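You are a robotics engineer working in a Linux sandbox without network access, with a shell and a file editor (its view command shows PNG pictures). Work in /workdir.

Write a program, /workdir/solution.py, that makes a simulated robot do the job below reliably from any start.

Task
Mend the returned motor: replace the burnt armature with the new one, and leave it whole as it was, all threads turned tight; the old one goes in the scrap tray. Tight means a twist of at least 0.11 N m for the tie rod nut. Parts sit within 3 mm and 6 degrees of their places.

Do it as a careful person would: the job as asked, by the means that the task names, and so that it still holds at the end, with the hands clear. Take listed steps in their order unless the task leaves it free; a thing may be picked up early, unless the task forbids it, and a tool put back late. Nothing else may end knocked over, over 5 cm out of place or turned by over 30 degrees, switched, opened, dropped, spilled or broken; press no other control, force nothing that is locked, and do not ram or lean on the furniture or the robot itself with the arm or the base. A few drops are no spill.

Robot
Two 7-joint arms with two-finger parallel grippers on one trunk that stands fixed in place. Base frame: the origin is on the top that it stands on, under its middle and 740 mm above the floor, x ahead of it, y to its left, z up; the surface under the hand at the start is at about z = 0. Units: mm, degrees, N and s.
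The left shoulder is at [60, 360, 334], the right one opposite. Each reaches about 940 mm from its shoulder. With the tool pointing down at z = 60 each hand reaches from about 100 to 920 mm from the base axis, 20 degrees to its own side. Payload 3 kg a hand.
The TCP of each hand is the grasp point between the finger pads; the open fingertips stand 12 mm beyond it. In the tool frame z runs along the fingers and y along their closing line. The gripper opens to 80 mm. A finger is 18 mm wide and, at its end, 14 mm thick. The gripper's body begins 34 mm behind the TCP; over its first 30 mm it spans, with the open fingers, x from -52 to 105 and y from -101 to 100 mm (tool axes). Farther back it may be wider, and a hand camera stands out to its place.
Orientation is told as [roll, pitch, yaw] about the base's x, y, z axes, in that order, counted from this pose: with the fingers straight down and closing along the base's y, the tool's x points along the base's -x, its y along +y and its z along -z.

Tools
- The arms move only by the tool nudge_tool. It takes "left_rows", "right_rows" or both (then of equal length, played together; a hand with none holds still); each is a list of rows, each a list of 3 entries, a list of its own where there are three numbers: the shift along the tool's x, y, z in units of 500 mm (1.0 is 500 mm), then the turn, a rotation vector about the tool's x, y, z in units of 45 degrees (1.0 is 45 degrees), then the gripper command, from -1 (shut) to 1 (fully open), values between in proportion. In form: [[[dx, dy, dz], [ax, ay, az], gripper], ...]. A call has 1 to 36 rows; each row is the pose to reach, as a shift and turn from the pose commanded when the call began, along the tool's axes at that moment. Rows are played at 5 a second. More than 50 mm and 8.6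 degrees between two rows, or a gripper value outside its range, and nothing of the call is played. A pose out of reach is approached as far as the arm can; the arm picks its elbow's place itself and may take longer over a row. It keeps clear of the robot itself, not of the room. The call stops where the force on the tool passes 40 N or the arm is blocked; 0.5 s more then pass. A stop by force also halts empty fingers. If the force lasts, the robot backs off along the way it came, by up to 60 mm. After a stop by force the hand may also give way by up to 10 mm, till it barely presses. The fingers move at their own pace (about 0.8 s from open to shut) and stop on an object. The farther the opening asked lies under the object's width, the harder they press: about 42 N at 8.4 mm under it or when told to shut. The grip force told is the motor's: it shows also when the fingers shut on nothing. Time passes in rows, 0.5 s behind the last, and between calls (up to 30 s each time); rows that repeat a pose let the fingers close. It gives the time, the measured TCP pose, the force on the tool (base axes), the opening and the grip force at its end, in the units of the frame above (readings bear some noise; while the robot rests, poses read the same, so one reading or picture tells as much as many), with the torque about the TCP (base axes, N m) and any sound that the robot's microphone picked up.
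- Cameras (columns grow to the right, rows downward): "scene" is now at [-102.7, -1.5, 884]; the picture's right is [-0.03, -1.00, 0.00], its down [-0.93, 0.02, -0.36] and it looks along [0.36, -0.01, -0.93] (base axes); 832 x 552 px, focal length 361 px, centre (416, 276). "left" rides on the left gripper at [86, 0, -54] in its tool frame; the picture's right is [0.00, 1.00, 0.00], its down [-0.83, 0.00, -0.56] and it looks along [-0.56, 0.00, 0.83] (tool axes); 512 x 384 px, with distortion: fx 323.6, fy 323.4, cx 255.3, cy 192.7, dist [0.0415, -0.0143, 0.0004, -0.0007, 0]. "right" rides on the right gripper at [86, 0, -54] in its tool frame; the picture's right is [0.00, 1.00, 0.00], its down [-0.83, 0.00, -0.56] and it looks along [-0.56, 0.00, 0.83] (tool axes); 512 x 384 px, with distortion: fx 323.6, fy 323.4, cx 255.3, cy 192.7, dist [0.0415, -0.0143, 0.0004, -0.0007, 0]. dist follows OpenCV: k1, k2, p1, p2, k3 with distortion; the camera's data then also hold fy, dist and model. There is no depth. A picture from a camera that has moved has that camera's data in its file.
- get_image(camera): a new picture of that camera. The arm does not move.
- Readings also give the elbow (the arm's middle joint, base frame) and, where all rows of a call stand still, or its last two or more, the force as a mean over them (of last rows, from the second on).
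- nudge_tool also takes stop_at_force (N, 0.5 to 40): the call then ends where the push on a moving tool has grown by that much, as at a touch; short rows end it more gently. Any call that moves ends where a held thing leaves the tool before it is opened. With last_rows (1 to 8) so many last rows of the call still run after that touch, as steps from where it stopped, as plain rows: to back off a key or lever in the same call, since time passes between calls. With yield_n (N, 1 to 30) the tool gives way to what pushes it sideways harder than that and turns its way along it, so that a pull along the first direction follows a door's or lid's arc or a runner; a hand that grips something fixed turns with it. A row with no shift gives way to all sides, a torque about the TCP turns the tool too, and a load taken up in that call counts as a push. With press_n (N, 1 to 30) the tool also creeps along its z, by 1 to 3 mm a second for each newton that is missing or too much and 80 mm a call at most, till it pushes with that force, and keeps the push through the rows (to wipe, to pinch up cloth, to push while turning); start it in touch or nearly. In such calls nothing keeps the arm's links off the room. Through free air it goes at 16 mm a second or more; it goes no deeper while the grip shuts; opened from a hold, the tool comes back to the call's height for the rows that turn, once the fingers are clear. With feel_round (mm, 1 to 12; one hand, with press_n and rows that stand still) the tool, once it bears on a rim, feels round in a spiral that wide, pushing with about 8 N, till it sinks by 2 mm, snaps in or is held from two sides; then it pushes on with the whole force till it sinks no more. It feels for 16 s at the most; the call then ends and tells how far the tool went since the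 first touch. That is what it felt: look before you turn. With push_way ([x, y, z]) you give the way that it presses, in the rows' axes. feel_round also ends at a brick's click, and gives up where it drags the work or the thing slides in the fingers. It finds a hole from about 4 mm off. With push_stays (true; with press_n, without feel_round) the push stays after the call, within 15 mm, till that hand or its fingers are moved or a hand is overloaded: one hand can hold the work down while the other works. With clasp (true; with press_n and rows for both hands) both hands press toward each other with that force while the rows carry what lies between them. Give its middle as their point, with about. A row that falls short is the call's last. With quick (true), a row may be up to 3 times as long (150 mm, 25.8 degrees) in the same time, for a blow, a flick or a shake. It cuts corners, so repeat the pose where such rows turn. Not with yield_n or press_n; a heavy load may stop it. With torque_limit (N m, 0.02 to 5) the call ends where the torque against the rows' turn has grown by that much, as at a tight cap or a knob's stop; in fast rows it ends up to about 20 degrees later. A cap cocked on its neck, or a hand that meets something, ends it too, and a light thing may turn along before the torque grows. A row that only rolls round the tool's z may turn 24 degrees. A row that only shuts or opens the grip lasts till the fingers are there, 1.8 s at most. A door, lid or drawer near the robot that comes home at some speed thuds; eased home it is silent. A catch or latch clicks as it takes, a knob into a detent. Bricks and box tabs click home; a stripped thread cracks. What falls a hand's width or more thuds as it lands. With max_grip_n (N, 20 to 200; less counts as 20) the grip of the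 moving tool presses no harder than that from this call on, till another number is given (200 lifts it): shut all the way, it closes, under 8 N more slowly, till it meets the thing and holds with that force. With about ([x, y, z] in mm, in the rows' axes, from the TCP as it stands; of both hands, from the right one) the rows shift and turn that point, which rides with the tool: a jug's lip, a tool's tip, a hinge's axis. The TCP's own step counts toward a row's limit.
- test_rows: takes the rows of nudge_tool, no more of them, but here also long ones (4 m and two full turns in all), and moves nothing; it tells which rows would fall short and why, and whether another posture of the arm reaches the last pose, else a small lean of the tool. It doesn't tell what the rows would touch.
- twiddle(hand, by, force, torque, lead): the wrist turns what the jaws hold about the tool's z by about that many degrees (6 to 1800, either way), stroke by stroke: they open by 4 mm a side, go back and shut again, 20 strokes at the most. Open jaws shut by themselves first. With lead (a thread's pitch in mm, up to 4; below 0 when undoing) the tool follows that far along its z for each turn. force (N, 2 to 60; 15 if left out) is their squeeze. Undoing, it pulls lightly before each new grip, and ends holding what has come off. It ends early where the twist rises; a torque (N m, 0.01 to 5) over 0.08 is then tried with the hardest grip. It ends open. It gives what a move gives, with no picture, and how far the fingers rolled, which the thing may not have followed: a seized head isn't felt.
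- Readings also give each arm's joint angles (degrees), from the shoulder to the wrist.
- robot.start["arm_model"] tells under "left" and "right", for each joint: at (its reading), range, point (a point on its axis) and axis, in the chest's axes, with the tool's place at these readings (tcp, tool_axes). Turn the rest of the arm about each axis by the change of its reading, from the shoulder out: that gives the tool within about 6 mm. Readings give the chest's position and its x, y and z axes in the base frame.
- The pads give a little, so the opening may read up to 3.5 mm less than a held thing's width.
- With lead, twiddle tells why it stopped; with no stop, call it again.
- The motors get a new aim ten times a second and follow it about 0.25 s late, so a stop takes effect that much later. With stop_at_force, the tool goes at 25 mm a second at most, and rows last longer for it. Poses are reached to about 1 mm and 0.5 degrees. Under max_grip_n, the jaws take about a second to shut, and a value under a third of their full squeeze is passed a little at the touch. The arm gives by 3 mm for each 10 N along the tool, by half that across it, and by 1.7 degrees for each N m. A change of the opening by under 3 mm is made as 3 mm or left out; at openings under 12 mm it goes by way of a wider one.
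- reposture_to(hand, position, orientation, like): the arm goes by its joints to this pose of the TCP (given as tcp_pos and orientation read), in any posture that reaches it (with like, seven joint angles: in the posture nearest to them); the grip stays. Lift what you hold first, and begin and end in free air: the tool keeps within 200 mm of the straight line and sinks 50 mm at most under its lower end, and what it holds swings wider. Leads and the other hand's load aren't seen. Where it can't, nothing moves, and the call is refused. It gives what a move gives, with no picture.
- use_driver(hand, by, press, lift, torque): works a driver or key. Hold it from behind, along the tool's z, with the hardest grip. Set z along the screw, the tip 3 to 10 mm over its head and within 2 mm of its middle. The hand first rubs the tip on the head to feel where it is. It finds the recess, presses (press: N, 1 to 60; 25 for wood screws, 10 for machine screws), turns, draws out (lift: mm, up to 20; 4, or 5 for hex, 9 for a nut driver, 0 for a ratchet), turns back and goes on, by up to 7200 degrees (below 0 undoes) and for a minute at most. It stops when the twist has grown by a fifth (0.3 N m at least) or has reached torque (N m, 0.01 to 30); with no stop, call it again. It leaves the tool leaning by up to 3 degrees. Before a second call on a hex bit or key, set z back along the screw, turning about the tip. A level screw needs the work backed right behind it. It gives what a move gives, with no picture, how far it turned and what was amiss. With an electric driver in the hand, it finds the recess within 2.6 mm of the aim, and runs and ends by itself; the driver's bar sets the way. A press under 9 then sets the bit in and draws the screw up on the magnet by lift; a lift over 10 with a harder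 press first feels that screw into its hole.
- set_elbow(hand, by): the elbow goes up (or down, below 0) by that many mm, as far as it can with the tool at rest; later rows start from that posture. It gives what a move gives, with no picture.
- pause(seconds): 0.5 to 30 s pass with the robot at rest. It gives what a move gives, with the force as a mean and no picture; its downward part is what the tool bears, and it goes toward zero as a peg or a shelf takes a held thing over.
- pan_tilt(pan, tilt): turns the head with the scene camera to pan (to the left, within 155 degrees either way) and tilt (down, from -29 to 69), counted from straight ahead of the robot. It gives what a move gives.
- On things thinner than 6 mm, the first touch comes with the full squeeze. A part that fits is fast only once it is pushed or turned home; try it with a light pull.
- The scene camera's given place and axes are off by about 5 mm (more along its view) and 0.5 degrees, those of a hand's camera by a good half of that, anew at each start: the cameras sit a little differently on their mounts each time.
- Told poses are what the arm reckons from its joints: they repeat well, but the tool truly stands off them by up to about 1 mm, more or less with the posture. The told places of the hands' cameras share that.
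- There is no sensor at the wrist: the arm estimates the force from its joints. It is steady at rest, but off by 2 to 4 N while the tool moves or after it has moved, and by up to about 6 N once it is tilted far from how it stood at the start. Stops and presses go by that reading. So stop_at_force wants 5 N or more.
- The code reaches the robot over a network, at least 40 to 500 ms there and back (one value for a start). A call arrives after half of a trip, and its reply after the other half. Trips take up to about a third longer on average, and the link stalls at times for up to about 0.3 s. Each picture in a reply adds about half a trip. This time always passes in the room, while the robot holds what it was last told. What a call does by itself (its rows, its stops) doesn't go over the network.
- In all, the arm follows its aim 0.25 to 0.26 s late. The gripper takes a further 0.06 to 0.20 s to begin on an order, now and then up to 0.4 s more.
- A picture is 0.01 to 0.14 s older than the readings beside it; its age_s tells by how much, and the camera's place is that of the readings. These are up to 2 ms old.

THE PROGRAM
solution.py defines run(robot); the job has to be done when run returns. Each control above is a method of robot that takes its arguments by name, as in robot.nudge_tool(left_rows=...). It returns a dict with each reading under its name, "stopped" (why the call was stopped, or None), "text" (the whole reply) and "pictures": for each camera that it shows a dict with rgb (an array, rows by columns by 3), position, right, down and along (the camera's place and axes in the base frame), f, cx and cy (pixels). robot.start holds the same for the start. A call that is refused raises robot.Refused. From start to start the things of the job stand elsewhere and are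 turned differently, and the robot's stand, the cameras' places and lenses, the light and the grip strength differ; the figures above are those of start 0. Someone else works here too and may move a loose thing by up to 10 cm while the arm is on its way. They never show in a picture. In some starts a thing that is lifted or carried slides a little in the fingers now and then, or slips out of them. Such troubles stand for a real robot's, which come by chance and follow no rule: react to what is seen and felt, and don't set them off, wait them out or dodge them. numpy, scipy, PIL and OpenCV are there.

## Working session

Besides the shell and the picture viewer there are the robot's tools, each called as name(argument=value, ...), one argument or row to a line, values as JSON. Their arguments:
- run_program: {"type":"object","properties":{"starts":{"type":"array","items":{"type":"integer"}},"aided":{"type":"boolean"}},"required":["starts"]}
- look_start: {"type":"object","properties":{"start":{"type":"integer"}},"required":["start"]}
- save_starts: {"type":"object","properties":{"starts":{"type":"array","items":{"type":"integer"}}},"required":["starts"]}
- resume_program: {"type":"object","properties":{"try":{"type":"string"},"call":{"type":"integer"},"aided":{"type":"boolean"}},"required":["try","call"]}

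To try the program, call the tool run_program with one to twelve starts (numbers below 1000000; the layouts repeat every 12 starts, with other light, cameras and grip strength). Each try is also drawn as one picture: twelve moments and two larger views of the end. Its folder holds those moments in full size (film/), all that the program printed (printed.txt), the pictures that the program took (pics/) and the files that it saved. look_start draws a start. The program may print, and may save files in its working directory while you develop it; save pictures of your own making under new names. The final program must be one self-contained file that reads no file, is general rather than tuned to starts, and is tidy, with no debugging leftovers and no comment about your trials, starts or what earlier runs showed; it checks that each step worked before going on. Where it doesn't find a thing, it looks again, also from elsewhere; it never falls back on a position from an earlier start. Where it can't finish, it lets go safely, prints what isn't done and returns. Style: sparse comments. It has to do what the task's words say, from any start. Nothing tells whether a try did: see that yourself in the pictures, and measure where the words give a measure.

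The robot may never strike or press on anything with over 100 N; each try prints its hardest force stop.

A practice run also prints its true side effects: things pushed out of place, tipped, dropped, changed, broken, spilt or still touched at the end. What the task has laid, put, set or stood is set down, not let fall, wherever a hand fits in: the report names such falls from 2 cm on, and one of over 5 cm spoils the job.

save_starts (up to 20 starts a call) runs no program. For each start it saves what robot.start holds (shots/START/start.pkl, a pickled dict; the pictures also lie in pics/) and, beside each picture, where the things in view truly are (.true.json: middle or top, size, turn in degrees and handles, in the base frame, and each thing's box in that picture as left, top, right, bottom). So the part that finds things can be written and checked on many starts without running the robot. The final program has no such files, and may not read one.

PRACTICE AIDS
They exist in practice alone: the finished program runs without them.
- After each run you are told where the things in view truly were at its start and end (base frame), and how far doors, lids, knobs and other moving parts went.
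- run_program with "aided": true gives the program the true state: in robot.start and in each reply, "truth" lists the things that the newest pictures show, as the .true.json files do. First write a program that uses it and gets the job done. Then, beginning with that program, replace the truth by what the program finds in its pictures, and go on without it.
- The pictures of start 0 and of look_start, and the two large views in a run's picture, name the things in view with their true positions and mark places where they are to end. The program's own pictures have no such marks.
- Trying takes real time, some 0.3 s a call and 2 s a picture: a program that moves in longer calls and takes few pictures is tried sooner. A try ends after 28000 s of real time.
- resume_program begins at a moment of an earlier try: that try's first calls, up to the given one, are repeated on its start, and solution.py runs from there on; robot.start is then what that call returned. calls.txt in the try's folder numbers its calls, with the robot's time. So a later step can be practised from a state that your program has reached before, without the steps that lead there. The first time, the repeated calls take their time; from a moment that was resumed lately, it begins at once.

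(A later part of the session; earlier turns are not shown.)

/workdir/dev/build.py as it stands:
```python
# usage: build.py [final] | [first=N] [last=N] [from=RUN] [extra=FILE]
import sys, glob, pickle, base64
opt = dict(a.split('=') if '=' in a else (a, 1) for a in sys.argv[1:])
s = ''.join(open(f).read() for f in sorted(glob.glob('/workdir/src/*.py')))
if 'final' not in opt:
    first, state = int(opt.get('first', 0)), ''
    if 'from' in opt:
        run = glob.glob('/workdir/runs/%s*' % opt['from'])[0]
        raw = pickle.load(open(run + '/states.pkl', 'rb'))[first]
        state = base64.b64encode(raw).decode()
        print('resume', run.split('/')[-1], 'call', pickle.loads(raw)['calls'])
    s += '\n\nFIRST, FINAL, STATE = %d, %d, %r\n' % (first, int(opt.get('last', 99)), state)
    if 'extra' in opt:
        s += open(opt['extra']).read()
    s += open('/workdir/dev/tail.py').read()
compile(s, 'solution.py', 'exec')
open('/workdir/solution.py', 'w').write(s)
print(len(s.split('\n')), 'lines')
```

View /workdir/runs/042_start137/film.png

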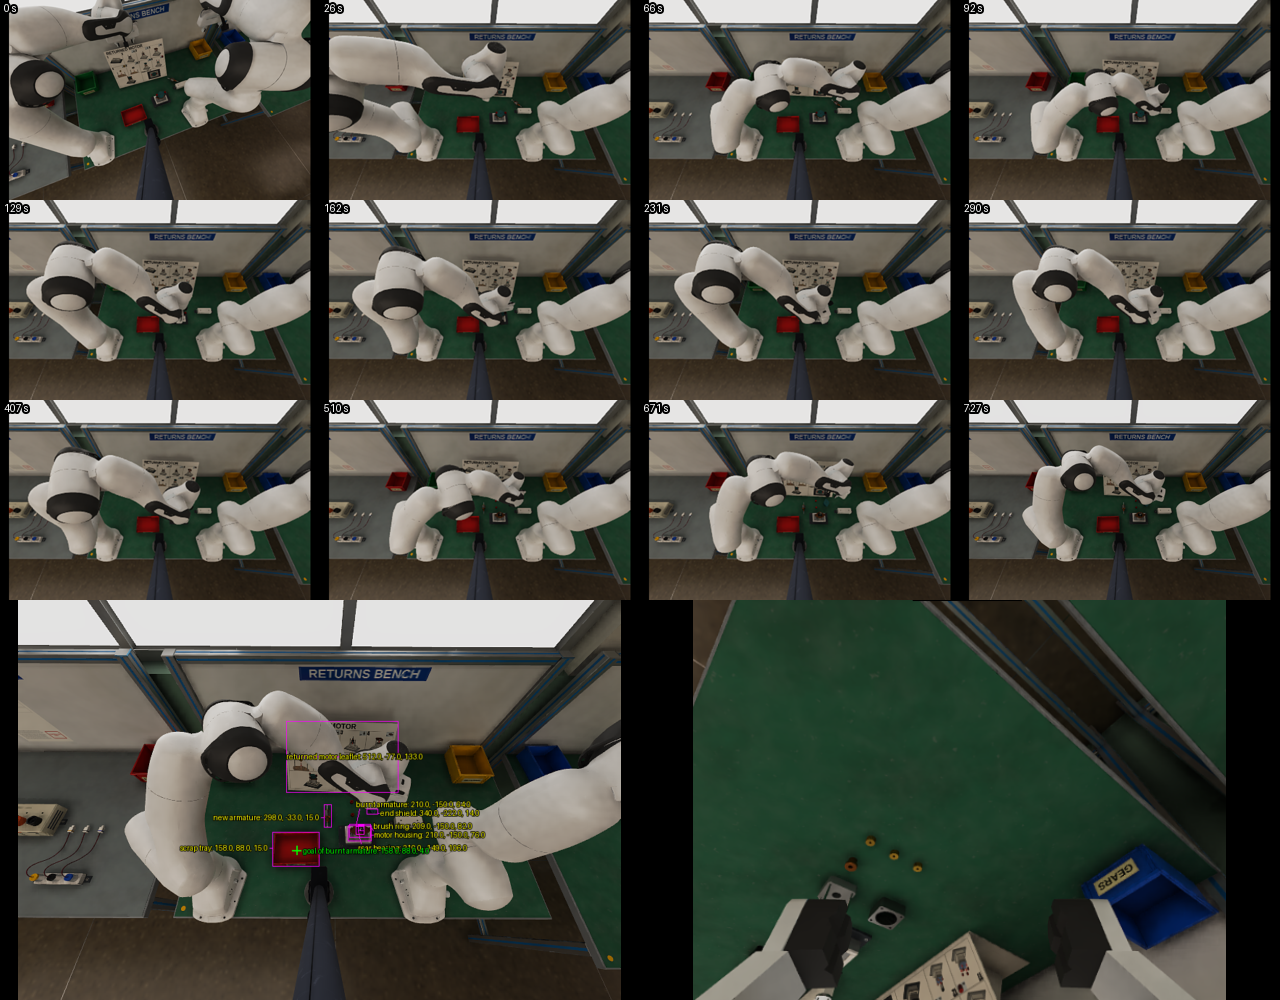

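```bash
cd /workdir && grep "truth end shield" runs/042*/log.txt; python dev/build.py && wc -l src/*.py solution.py && ls runs | tail -5
```

```text
           truth end shield [365.0, -234.0, 14.0] yaw 172.0 tilt 180
           truth end shield [303.0, 162.0, 14.0] yaw 176.0 tilt 180
           truth end shield [340.0, -222.0, 14.0] yaw 180.0 tilt 0
1712 lines
   263 src/1_shapes.py
   274 src/2_arm.py
   228 src/3_bench.py
   780 src/4_job.py
  1711 solution.py
  3256 total
041_start136
041_start137
041_start138
041_start139
042_start137
```

```bash
cd /workdir && cat src/1_shapes.py src/2_arm.py
```

```text
"""Replaces the armature of the returned motor.

The left hand strips and rebuilds the motor. The right hand holds the old armature while its
bearing is pulled, lays it in the tray, and holds the new one upright for the left hand to take.
Units are mm, degrees and N, in the base frame.
"""
from collections import namedtuple
from functools import partial
from itertools import chain, product

import cv2
import numpy as np
from scipy.spatial.transform import Rotation

UP = np.array([0.0, 0.0, 1.0])
DOWN_AXES = np.diag([-1.0, 1.0, -1.0])
ROD = 31.0  # from the motor's axis to a tie rod
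CORE_RADIUS = 15.0


def turn(yaw):
    return Rotation.from_euler('z', yaw, degrees=True).as_matrix()


def frame(yaw, pitch=0.0, roll=0.0):
    """Tool axes: fingers down, then pitched about their closing line, rolled and turned."""
    return Rotation.from_euler('ZXY', [yaw, roll, pitch], degrees=True).as_matrix() @ DOWN_AXES


def along(yaw):
    return turn(yaw)[:, 0]


def direction(vector):
    return np.degrees(np.arctan2(vector[1], vector[0]))


def wrap(angle, period=360.0):
    return (angle + period / 2) % period - period / 2


def level(point, z):
    return np.array([point[0], point[1], z], float)


def apart(a, b):
    return np.hypot(a[0] - b[0], a[1] - b[1])


def ramp(value, zero, one):
    return np.clip((value - zero) / (one - zero), 0, 1)


# Shapes: convex pieces under the colour they show, with the long side along x and the foot at z = 0.

def post(radius, low, high, x=0.0):
    a = np.linspace(0, 2 * np.pi, 48, endpoint=False)
    return np.vstack([np.c_[x + radius * np.cos(a), radius * np.sin(a), 0 * a + z] for z in (low, high)])


def flange(radius, low, high):
    return np.vstack([post(radius, low, high), post(6, low, high, -ROD), post(6, low, high, ROD)])


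def roller(radius, start, end, height=CORE_RADIUS):
    return post(radius, start, end)[:, ::-1] + height * UP


def block(length, width, high):
    return np.array([[x * length / 2, y * width / 2, z] for x in (-1, 1) for y in (-1, 1) for z in (0, high)])


# Marks are small round features, such as holes, that give the place more exactly than an outline.
# least is the score that the thing must reach in a close view.
Shape = namedtuple('Shape', 'period layers marks least', defaults=[(), 0.3])
Fit = namedtuple('Fit', 'score place yaw')


def coloured(period, colour, pieces, marks=()):
    return Shape(period, [(colour, pieces)], marks, 0.48)


def holes(radius, z, *offsets):
    return [('dark', post(radius, z, z, x)) for x in offsets]


NUT = coloured(0, 'red', [post(7.2, 3.5, 14)], holes(1.9, 14, 0))
UPTURNED_NUT = coloured(0, 'red', [post(7.2, 1.5, 12), post(5, 12, 14)], holes(1.9, 14, 0))
LYING_NUT = coloured(360, 'red', [roller(7.2, -7, 5, 7.2), roller(5, 5, 7, 7.2)])
SPACER = coloured(0, 'brass', [post(6, 1, 8)], holes(2.6, 8, 0))
LYING_SPACER = coloured(180, 'brass', [roller(6, -4, 4, 6)])
BEARING = coloured(0, 'grey', [post(9.5, 0, 7)], holes(2.5, 7, 0))
RING = coloured(180, 'brown', [flange(22, 0, 12)], holes(2.8, 12, -ROD, ROD))
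SHIELD = coloured(180, 'teal', [flange(22.5, 23, 27), post(22, 0, 27)], holes(2.8, 27, -ROD, ROD))
UPTURNED_SHIELD = coloured(180, 'teal', [flange(22.5, 0, 4), post(22, 0, 27)])
BODY = [roller(12, -17, 17.5), roller(15, -12.5, 12.5)]
ARMATURE = Shape(360, [('solid', BODY + [roller(2.5, -45, 55.7), roller(6.3, 17, 35.5)]),
                       ('copper', [roller(6.3, 19.5, 35.5)])])
BURNT = Shape(360, [('grey', BODY + [roller(2.5, -45, 0)]), ('steel', [roller(2.5, -45, -22)])], (), 0.45)
SCRAP = Shape(360, [('black', BODY + [roller(6.3, 17, 35.5)])], (), 0.45)
MOTOR = Shape(180, [('red', [post(7, 115, 129, -ROD), post(7, 115, 129, ROD)]),
                    ('teal', [flange(22.5, 111, 115), post(22, 88, 115)])], holes(1.9, 129, -ROD, ROD))
RODS = Shape(180, [('solid', [post(2, 110, 122, x) for x in (-ROD, ROD)])],
             [('solid', post(2, 110, 122, x)) for x in (-ROD, ROD)])
ROD_TIP = Shape(0, [('steel', [post(2, 116, 122)])], [('steel', post(2, 116, 122))])
STAND = coloured(180, 'grey', [block(104, 40, 35), block(148, 22, 4)])
TRAY = coloured(180, 'red', [block(170, 120, 30)])
BIN = Shape(180, [('solid', [block(160, 140, 70)])])
LEAFLET = Shape(360, [('solid', [np.array([[x, y, z] for y in (-210, 210) for x, z in ((0, 0), (42, 60), (90, 0))])])])

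SEEN = 0.3
CLEAR_ROWS = 272  # lower down in a hand camera's picture are the fingers


class View:
    """A picture, split into colours by their hue relative to the green mat."""

    def __init__(self, picture, shift=0.0, rows=None):
        self.picture = picture
        self.origin = np.array(picture['position'], float) + shift
        self.axes = np.array([picture[key] for key in ('right', 'down', 'along')], float)
        light = np.log(cv2.GaussianBlur(np.asarray(picture['rgb'], np.float32), (0, 0), 0.7) + 4)
        hue = light[..., ::2] - light[..., 1:2]
        mat = np.array([-0.62, -0.31], np.float32)
        for spread in ((0.3, 0.2), (0.2, 0.08)):
            alike = (np.abs(hue - mat) < spread).all(-1)
            if alike.sum() > 2000:
                mat = np.median(hue[alike], axis=0)
        r, b = np.moveaxis(hue - mat, -1, 0)
        seen = np.zeros_like(r)
        seen[1:rows or -1, 1:-1] = 1
        solid = ramp(np.maximum(abs(r) / 0.3, abs(b) / 0.13), 0.8, 1.6)
        bright = np.exp(light.max(-1))
        dark = 1 - bright / np.median(bright)
        colours = dict(solid=solid, dark=dark, black=ramp(dark, 0.35, 0.65),
                       red=ramp(r, 0.8, 1.7) * ramp(b, -0.3, -0.1),
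                       teal=ramp(b, 0.08, 0.24) * ramp(r, 0.42, 0.25),
                       copper=ramp(r, 0.45, 0.85) * ramp(b, 0.02, -0.1),
                       brown=ramp(r, 0.35, 0.8) * ramp(b, 0.13, 0.02),
                       brass=ramp(r, 0.2, 0.5) * ramp(b, -0.25, -0.6),
                       steel=ramp(r, 0.2, 0.5) * ramp(r, 1.0, 0.8) * ramp(b, -0.1, 0.1),
                       grey=solid * ramp(r, 1.0, 0.8) * ramp(b, -0.15, 0.0))
        self.colours = {name: seen * share for name, share in colours.items()}

    def project(self, points):
        x, y, depth = np.moveaxis((points - self.origin) @ self.axes.T, -1, 0)
        x, y = x / np.maximum(depth, 1), y / np.maximum(depth, 1)
        k1, k2, p1, p2, _ = self.picture.get('dist', [0] * 5)
        r2 = np.minimum(x * x + y * y, 2)
        scale = 1 + k1 * r2 + k2 * r2 * r2
        u = x * scale + 2 * p1 * x * y + p2 * (r2 + 2 * x * x)
        v = y * scale + 2 * p2 * x * y + p1 * (r2 + 2 * y * y)
        f = self.picture['f']
        return (np.float32(f * u + self.picture['cx']), np.float32(self.picture.get('fy', f) * v + self.picture['cy']))

    def blot(self, corners):
        """Takes a convex body out of the picture."""
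        if ((corners - self.origin) @ self.axes[2]).min() > 30:
            outline = cv2.convexHull(np.int32(np.round(np.c_[self.project(corners)])))
            for share in self.colours.values():
                cv2.fillConvexPoly(share, outline, 0)

    def sample(self, colour, points):
        return cv2.remap(self.colours[colour], *self.project(points), cv2.INTER_LINEAR)

    def cast(self, points, z):
        """Where the points appear to lie on the level z."""
        rays = points - self.origin
        return self.origin + rays * (z - self.origin[2]) / rays[:, 2:]

    def match(self, shape, place, yaws, reach, cell, blur, possible=None):
        """Slides the shape's outlines over a plan of the picture; a perfect fit scores 1."""
        corners = np.vstack([piece for _, pieces in shape.layers for piece in pieces])
        z = place[2] + corners[:, 2].mean()
        outlines = [[[(self.cast(piece @ turn(yaw).T + place, z) - place)[:, :2] / cell for piece in pieces]
                     for _, pieces in shape.layers] for yaw in yaws]
        half = int(max(abs(piece).max() for o in outlines for pieces in o for piece in pieces) + 4 * blur / cell) + 2
        slide = int(reach / cell) + 1
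        steps = np.arange(-half - slide, half + slide + 1) * cell
        plane = np.stack([*np.meshgrid(steps + place[0], steps + place[1]), np.full((len(steps),) * 2, z)], -1)
        plans = [self.sample(colour, plane) for colour, _ in shape.layers]
        scores = np.ones((len(yaws), 2 * slide + 1, 2 * slide + 1), np.float32)
        for score, outline in zip(scores, outlines):
            for plan, pieces in zip(plans, outline):
                mask = np.zeros((2 * half + 1,) * 2, np.uint8)
                for piece in pieces:
                    cv2.fillConvexPoly(mask, cv2.convexHull(np.int32(np.round((piece + half) * 16))), 1, shift=4)
                mask = np.float32(mask)
                kernel = -cv2.Laplacian(cv2.GaussianBlur(mask, (0, 0), blur / cell), -1)
                fit = cv2.matchTemplate(plan, kernel / (kernel * mask).sum(), cv2.TM_CCORR)
                score *= np.maximum(fit, 1e-3) ** (1 / len(plans))
        if possible:
            scores *= possible(plane[half:-half, half:-half])
        k, v, u = np.unravel_index(scores.argmax(), scores.shape)
        shift = np.array([summit(scores[k, v]) - slide, summit(scores[k, :, u]) - slide, 0]) * cell
        yaw = np.interp(summit(scores.max((1, 2))), np.arange(len(yaws)), yaws)
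        return Fit(float(scores[k, v, u]), place + shift, yaw)

    def pixel(self, place):
        return np.linalg.norm(place - self.origin) / self.picture['f']

    def search(self, shape, place, reach, possible=None):
        """Looks for the shape, turned any way, within reach of a place."""
        cell = max(1.0, self.pixel(place))
        fit = self.match(shape, place, np.arange(0, shape.period or 1, 8.0), reach, cell, 2 * cell, possible)
        return self.refine(shape, fit.place, fit.yaw, 6 * cell)

    def refine(self, shape, place, yaw, reach=6.0):
        pixel = self.pixel(place + shape.layers[0][1][0][:, 2].max() * UP)
        yaws = yaw + (np.arange(-8, 9, 2.0) if shape.period else np.zeros(1))
        return self.match(shape, np.array(place, float), yaws, reach, pixel, 3 * pixel)

    def mark(self, fit, colour, piece):
        spot = turn(fit.yaw) @ piece.mean(0)
        pixel = self.pixel(fit.place + spot)
        shape = Shape(0, [(colour, [piece - level(piece.mean(0), 0)])])
        return self.match(shape, fit.place + level(spot, 0), [0.0], 3.0, pixel / 3, 1.5 * pixel)

    def pinpoint(self, shape, fit):
        """Corrects the fit of an outline by the shape's marks."""
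        marks = [self.mark(fit, *mark) for mark in shape.marks]
        if not marks or min(mark.score for mark in marks) < 0.12:
            return fit
        line = marks[-1].place - marks[0].place
        return Fit(fit.score, np.mean([mark.place for mark in marks], 0),
                   fit.yaw + (line.any() and wrap(direction(line) - fit.yaw, 180)))

    def discord(self, shape, guess):
        """How far the shape's hole lies from where its outline puts it."""
        outline = self.refine(shape, guess.place, guess.yaw)
        hole = self.mark(outline, *shape.marks[0])
        return apart(hole.place, outline.place) if hole.score > 0.2 else np.inf

    def trace(self, shape, place):
        """Fits a small shape, turned any way, closely enough to tell its ends apart."""
        pixel = self.pixel(place)
        return self.match(shape, place, np.arange(0, shape.period, 6.0), 4, pixel / 2, 1.5 * pixel)

    def locate(self, shape, guess, reach):
        fit = self.refine(shape, guess.place, guess.yaw, reach)
        if shape.period and fit.score < 0.6:
            turned = self.search(shape, guess.place, reach)
            if turned.score > fit.score:
                fit = turned._replace(yaw=guess.yaw + wrap(turned.yaw - guess.yaw, shape.period))
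        return self.pinpoint(shape, self.refine(shape, fit.place, fit.yaw))


def mean_fit(fits, shape):
    first, second = fits[0], fits[-1]
    yaw = first.yaw + wrap(second.yaw - first.yaw, shape.period or 360) / 2
    return Fit(min(first.score, second.score), (first.place + second.place) / 2, yaw)


def height_of(shape):
    return max(piece[:, 2].max() for _, pieces in shape.layers for piece in pieces)


def summit(values):
    i = int(np.argmax(values))
    if not 0 < i < len(values) - 1:
        return i
    before, top, after = values[i - 1:i + 2]
    return i + 0.5 * (after - before) / max(2 * top - before - after, 1e-9)


class Mishap(Exception):
    """A step went wrong; another go at it may succeed."""


class Refusal(Mishap):
    """The robot would not play a call."""


class Shortfall(Mishap):
    """A hand did not get to its aim."""


class Cramped(Mishap):
    """A hand has no room for a grasp."""


class Unseen(Mishap):
    """A thing was not found."""


# A hand camera's place on its tool, and the way through the middle of the clear part of its picture.
CAMERA, SIGHT = np.array([86.0, 0.0, -54.0]), np.array([-0.42, 0.0, 0.91])


def hand_points(opening):
    """Points on the fingers, body and camera of a hand, in the tool frame."""
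    fingers = [[x, side * (opening / 2 + share * width), z]
               for z, width in ((12, 14), (0, 14), (-12, 24), (-24, 38)) for x in (-9, 9)
               for side in (-1, 1) for share in (0, 0.5, 1)]
    body = [[x, y, z] for x in np.linspace(-50, 50, 6) for y in np.linspace(-101, 101, 11) for z in (-35, -100)
            if z == -35 or abs(x) == 50 or abs(y) == 101]
    camera = [[x, y, z] for x in (78, 105) for y in (-25, 0, 25) for z in (-40, -80)]
    return np.vstack([fingers, body, camera, post(60, -240, -160)[::6]])


class Arm:
    """Moves one hand to poses in the base frame, keeping track of the pose last commanded."""

    def __init__(self, rig, name, side):
        self.rig, self.name, self.side = rig, name, side
        self.base = np.array([60.0, 360.0 * side, 0.0])
        self.rest, self.gate = np.array([10.0, 920.0 * side, 400.0]), np.array([400.0, 460.0 * side, 380.0])
        self.hub = np.array([270.0, -60.0, 330.0]) if side > 0 else self.gate
        self.grip = 1.0
        self.load, self.grasp, self.foot, self.skew, self.hang, self.held_gap = None, None, None, 0.0, 0.0, 0.0
        self.camera_shift = np.zeros(3)
        self.resync()

    def reading(self, key):
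        return np.array(self.rig.readings[f'{self.name}_{key}'], float)

    @property
    def place(self):
        return self.reading('tcp_pos')

    @property
    def axes(self):
        return Rotation.from_euler('xyz', self.reading('orientation'), degrees=True).as_matrix() @ DOWN_AXES

    @property
    def yaw(self):
        return direction(np.cross(self.axes[:, 1], UP))

    @property
    def gap(self):
        return float(self.reading('finger_gap'))

    @property
    def wrist(self):
        """The last joint's angle off the middle of its range."""
        return self.side * (self.reading('joint angles')[6] + 45)

    def twist(self, place, yaw):
        """About what the wrist reads at this place and yaw, for a hand that points down."""
        out = np.asarray(place) - self.base
        return wrap(yaw - np.degrees(np.arctan2(out[..., 1], out[..., 0])) + 45 * self.side)

    def ease(self, places, yaw, axes):
        """How far a pose keeps from the limits of the arm's comfortable range."""
        wrist = places - 210 * axes[:, 2] - self.base
        reach = np.hypot(wrist[..., 0], wrist[..., 1])
        stretch = np.hypot(reach, wrist[..., 2] - 334)
        return np.minimum.reduce([reach - 290, 785 - stretch, 135 - abs(self.twist(places, yaw))])

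    def can_follow(self, poses):
        reply = self.rig.call('test_rows', **self.rows(poses[::-(len(poses) // 36 + 1)][::-1]))
        return f'{self.name} hand would fall short' not in reply

    def resync(self, mm=0.4, degrees=0.2):
        self.aim, self.aim_axes = self.place, self.axes
        self.doubt = np.diag([mm ** 2] * 3 + [np.radians(degrees) ** 2] * 3)

    def track(self, place, axes, free):
        """Filters the commanded pose, which is never told, from the readings after free moves."""
        carry = np.eye(6)
        carry[:3, 3:] = np.cross(place - self.aim, np.eye(3))
        self.doubt = carry @ self.doubt @ carry.T + np.diag([1e-3] * 3 + [1e-8] * 3)
        far = np.linalg.norm(place - self.aim) > 8 or np.trace(axes.T @ self.aim_axes) < 2.99
        self.aim, self.aim_axes = place, axes
        if free and far:
            miss = np.r_[self.place - place, Rotation.from_matrix(self.axes @ axes.T).as_rotvec()]
            if np.linalg.norm(miss[:3]) > 5 or np.linalg.norm(miss[3:]) > 0.04:
                self.resync()
                raise Shortfall(f'the {self.name} hand fell short of its aim')
            gain = self.doubt @ np.linalg.inv(self.doubt + np.diag([0.3] * 3 + [np.radians(0.3) ** 2] * 3))
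            change = gain @ miss
            self.doubt -= gain @ self.doubt
            self.aim, self.aim_axes = place + change[:3], Rotation.from_rotvec(change[3:]).as_matrix() @ axes

    def path(self, place, axes, step, start=None, arc=False, turning=(0, 1)):
        """Poses along a line, or an arc round the arm's base; the hand turns the way that its wrist allows."""
        origin, origin_axes = start or (self.aim, self.aim_axes)
        first, last = (Rotation.from_matrix(a @ DOWN_AXES).as_euler('ZXY', degrees=True) for a in (origin_axes, axes))
        change = wrap(last - first)
        swing = wrap(direction(place - self.base) - direction(origin - self.base))
        if abs(change[0]) > 10:
            twist = self.wrist + wrap(self.twist(origin, first[0]) - self.wrist)
            change[0] = self.twist(place, last[0]) - twist + swing
        swing *= arc
        way = turn(-swing) @ (place - self.base) + self.base - origin
        length = np.hypot(np.linalg.norm(way), np.radians(swing) * max(apart(p, self.base) for p in (origin, place)))
        count = int(max(length / step, abs(change).sum() / 8 / np.ptp(turning))) + 1
        limit = [max(430, origin[0], place[0]), np.inf, np.inf]
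        return [(np.minimum(self.base + turn(share * swing) @ (origin + share * way - self.base), limit),
                 frame(*(first + ramp(share, *turning) * change)[[0, 2, 1]]))
                for share in np.arange(1, count + 1) / count]

    def rows(self, poses):
        back, rows, spin = self.aim_axes.T, [], np.zeros(3)
        for place, axes in poses:
            last, spin = spin, Rotation.from_matrix(back @ axes).as_rotvec(degrees=True)
            if np.linalg.norm(spin - last) > 180:
                spin *= 1 - 360 / np.linalg.norm(spin)
            rows.append([(back @ (place - self.aim) / 500).tolist(), (spin / 45).tolist(), self.grip])
        return {f'{self.name}_rows': rows}

    def heed(self, stopped, asked_for=False):
        if stopped and (not asked_for or 'left the tool' in stopped):
            raise (Shortfall if 'arm near' in stopped else Mishap)(f'the {self.name} hand was stopped: {stopped}')
        return stopped

    def play(self, poses, free=True, **options):
        """Tells whether a touch that was asked for ended the move."""
        for i in range(0, len(poses), 36):
            batch = poses[i:i + 36]
            reply = self.rig.call('nudge_tool', **self.rows(batch), **options)
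            if self.heed(reply['stopped'], bool(options)):
                return True
            if 'out of reach' in reply['text']:
                self.resync()
            self.track(*batch[-1], free)
        return False

    def move(self, place, axes=None, step=35.0, free=True):
        self.play(self.path(np.array(place, float), self.aim_axes if axes is None else axes, step), free)

    def rise(self, z, step=20.0):
        if z > self.aim[2]:
            self.move(level(self.aim, z), step=step)

    def roll(self, angle, pitch=0.0, step=22.0, **options):
        """Turns the hand clockwise about its own axis, advancing as on a thread of this pitch."""
        angles = np.linspace(0, angle, int(abs(angle) / step) + 2)[1:]
        return self.play([(self.aim + self.aim_axes[:, 2] * pitch * a / 360, self.aim_axes @ turn(a)) for a in angles],
                         False, **options)

    def swing(self, angle):
        """Turns the arm as a whole about its base."""
        self.play([(self.base + turn(a) @ (self.aim - self.base), turn(a) @ self.aim_axes)
                   for a in np.linspace(0, angle, 25)[1:]])

    def wandered(self):
        """The arm picks its elbow's place itself, and drifts into twisted postures."""
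        return abs(self.reading('joint angles')[[2, 4]]).max() > 40

    def reposture(self, place, yaw=None):
        """Out of a twisted posture the wrist swings wide, so the arm first turns away from the wall."""
        if self.wandered() and apart(self.aim, self.gate) < 50:
            self.swing(55 * self.side)
            self.go_by_joints(self.aim)
        self.go_by_joints(place, yaw)

    def go_by_joints(self, place, yaw=None):
        """Goes to a pose in free air, ending with the elbow above the line to the hand."""
        yaw = -self.twist(place, 0) if yaw is None else yaw
        like = [-self.side * direction(place - self.base), 0, 0, 120, 0, 60, self.side * self.twist(place, yaw) - 45]
        shares = [1.0]
        for _ in range(8):
            angles, share = self.reading('joint angles'), shares.pop()
            try:
                reply = self.rig.call('reposture_to', hand=self.name, position=place.tolist(),
                                      orientation=[0, 0, float(wrap(yaw))], like=(angles + share * (like - angles)).tolist())
            except Refusal:
                shares += [share, share / 2]
                continue
            self.resync()
            self.heed(reply['stopped'])
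            if not shares:
                return
        if apart(self.aim, place) > 10:
            raise Mishap(f'the {self.name} arm finds no way to its station')

    def feel(self, place, force=7.0, step=2.0):
        """Creeps toward a place and tells whether something stopped the hand."""
        return self.play(self.path(np.array(place, float), self.aim_axes, step), False, stop_at_force=force)

    def settle(self, place, axes, point):
        """Brings a point of the tool to a place, coming down anew until the joints' stiction is made up for."""
        aim = place - axes @ point
        for _ in range(5):
            self.play(self.path(aim + 6 * UP, axes, 10) + self.path(aim, axes, 2, (aim + 6 * UP, axes)), False)
            miss = level(place - self.place - self.axes @ point, 0)
            if np.linalg.norm(miss) < 0.25:
                break
            aim = aim + 0.8 * miss

    def jaws(self, opening):
        self.grip = float(np.clip(opening / 40 - 1, -1, 1))
        for _ in range(2):
            if not self.rig.call('nudge_tool', **self.rows([(self.aim, self.aim_axes)]))['stopped']:
                return
        raise Mishap(f'the {self.name} fingers met something')

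    def close_on(self, width, under=3.5, over=2.5):
        self.jaws(0)
        if not width - under < self.gap < width + over:
            raise Mishap(f'the {self.name} hand closed to {self.gap:.0f} mm on a thing of {width:.0f} mm')

    def hold(self, name, fit, grasp=None):
        """Notes where the foot of the gripped thing lies in the tool frame; the jaws have centred it."""
        self.load, self.grasp, self.skew = name, grasp, self.yaw - fit.yaw
        self.held_gap = min(self.gap, grasp.width) if grasp else self.gap
        self.foot = self.axes.T @ (fit.place - self.place) * [1, 0, 1]
        self.hang = self.place[2] - fit.place[2]

    def release(self, opening):
        self.load, self.hang = None, 0.0
        self.jaws(opening)

    def twiddle(self, **arguments):
        reply = self.rig.call('twiddle', hand=self.name, **arguments)
        self.grip = -1.0 if self.reading('finger_force') > 5 else min(self.gap / 40 - 1, 1.0)
        return reply['stopped'] or '', abs(reply.get('fingers rolled', 0))

    def look(self):
        picture = self.rig.call('get_image', camera=self.name)['pictures'][self.name]
        return View(picture, self.axes @ self.camera_shift, CLEAR_ROWS)


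class Rig:
    def __init__(self, robot):
        self.robot, self.readings = robot, dict(robot.start)
        self.left, self.right = Arm(self, 'left', 1), Arm(self, 'right', -1)
        self.missing = {}  # what has gone astray, and where it was last

    def call(self, control, **arguments):
        before = [self.left.place, self.right.place]
        try:
            reply = getattr(self.robot, control)(**arguments)
        except self.robot.Refused as refusal:
            raise Refusal(f'{control} was refused: {refusal}') from None
        self.readings.update(reply)
        if reply.get('stopped') or control == 'twiddle':
            self.left.resync()
            self.right.resync()
        for arm, place in zip((self.left, self.right), before):
            if arm.load and arm.gap < 0.6 * arm.held_gap:
                name, arm.load, arm.hang = arm.load, None, 0.0
                self.missing[name] = level(arm.place if reply.get('stopped') else place, 0)
                arm.resync()
                raise Mishap(f'the {name} slipped out of the {arm.name} hand')
        return reply
```

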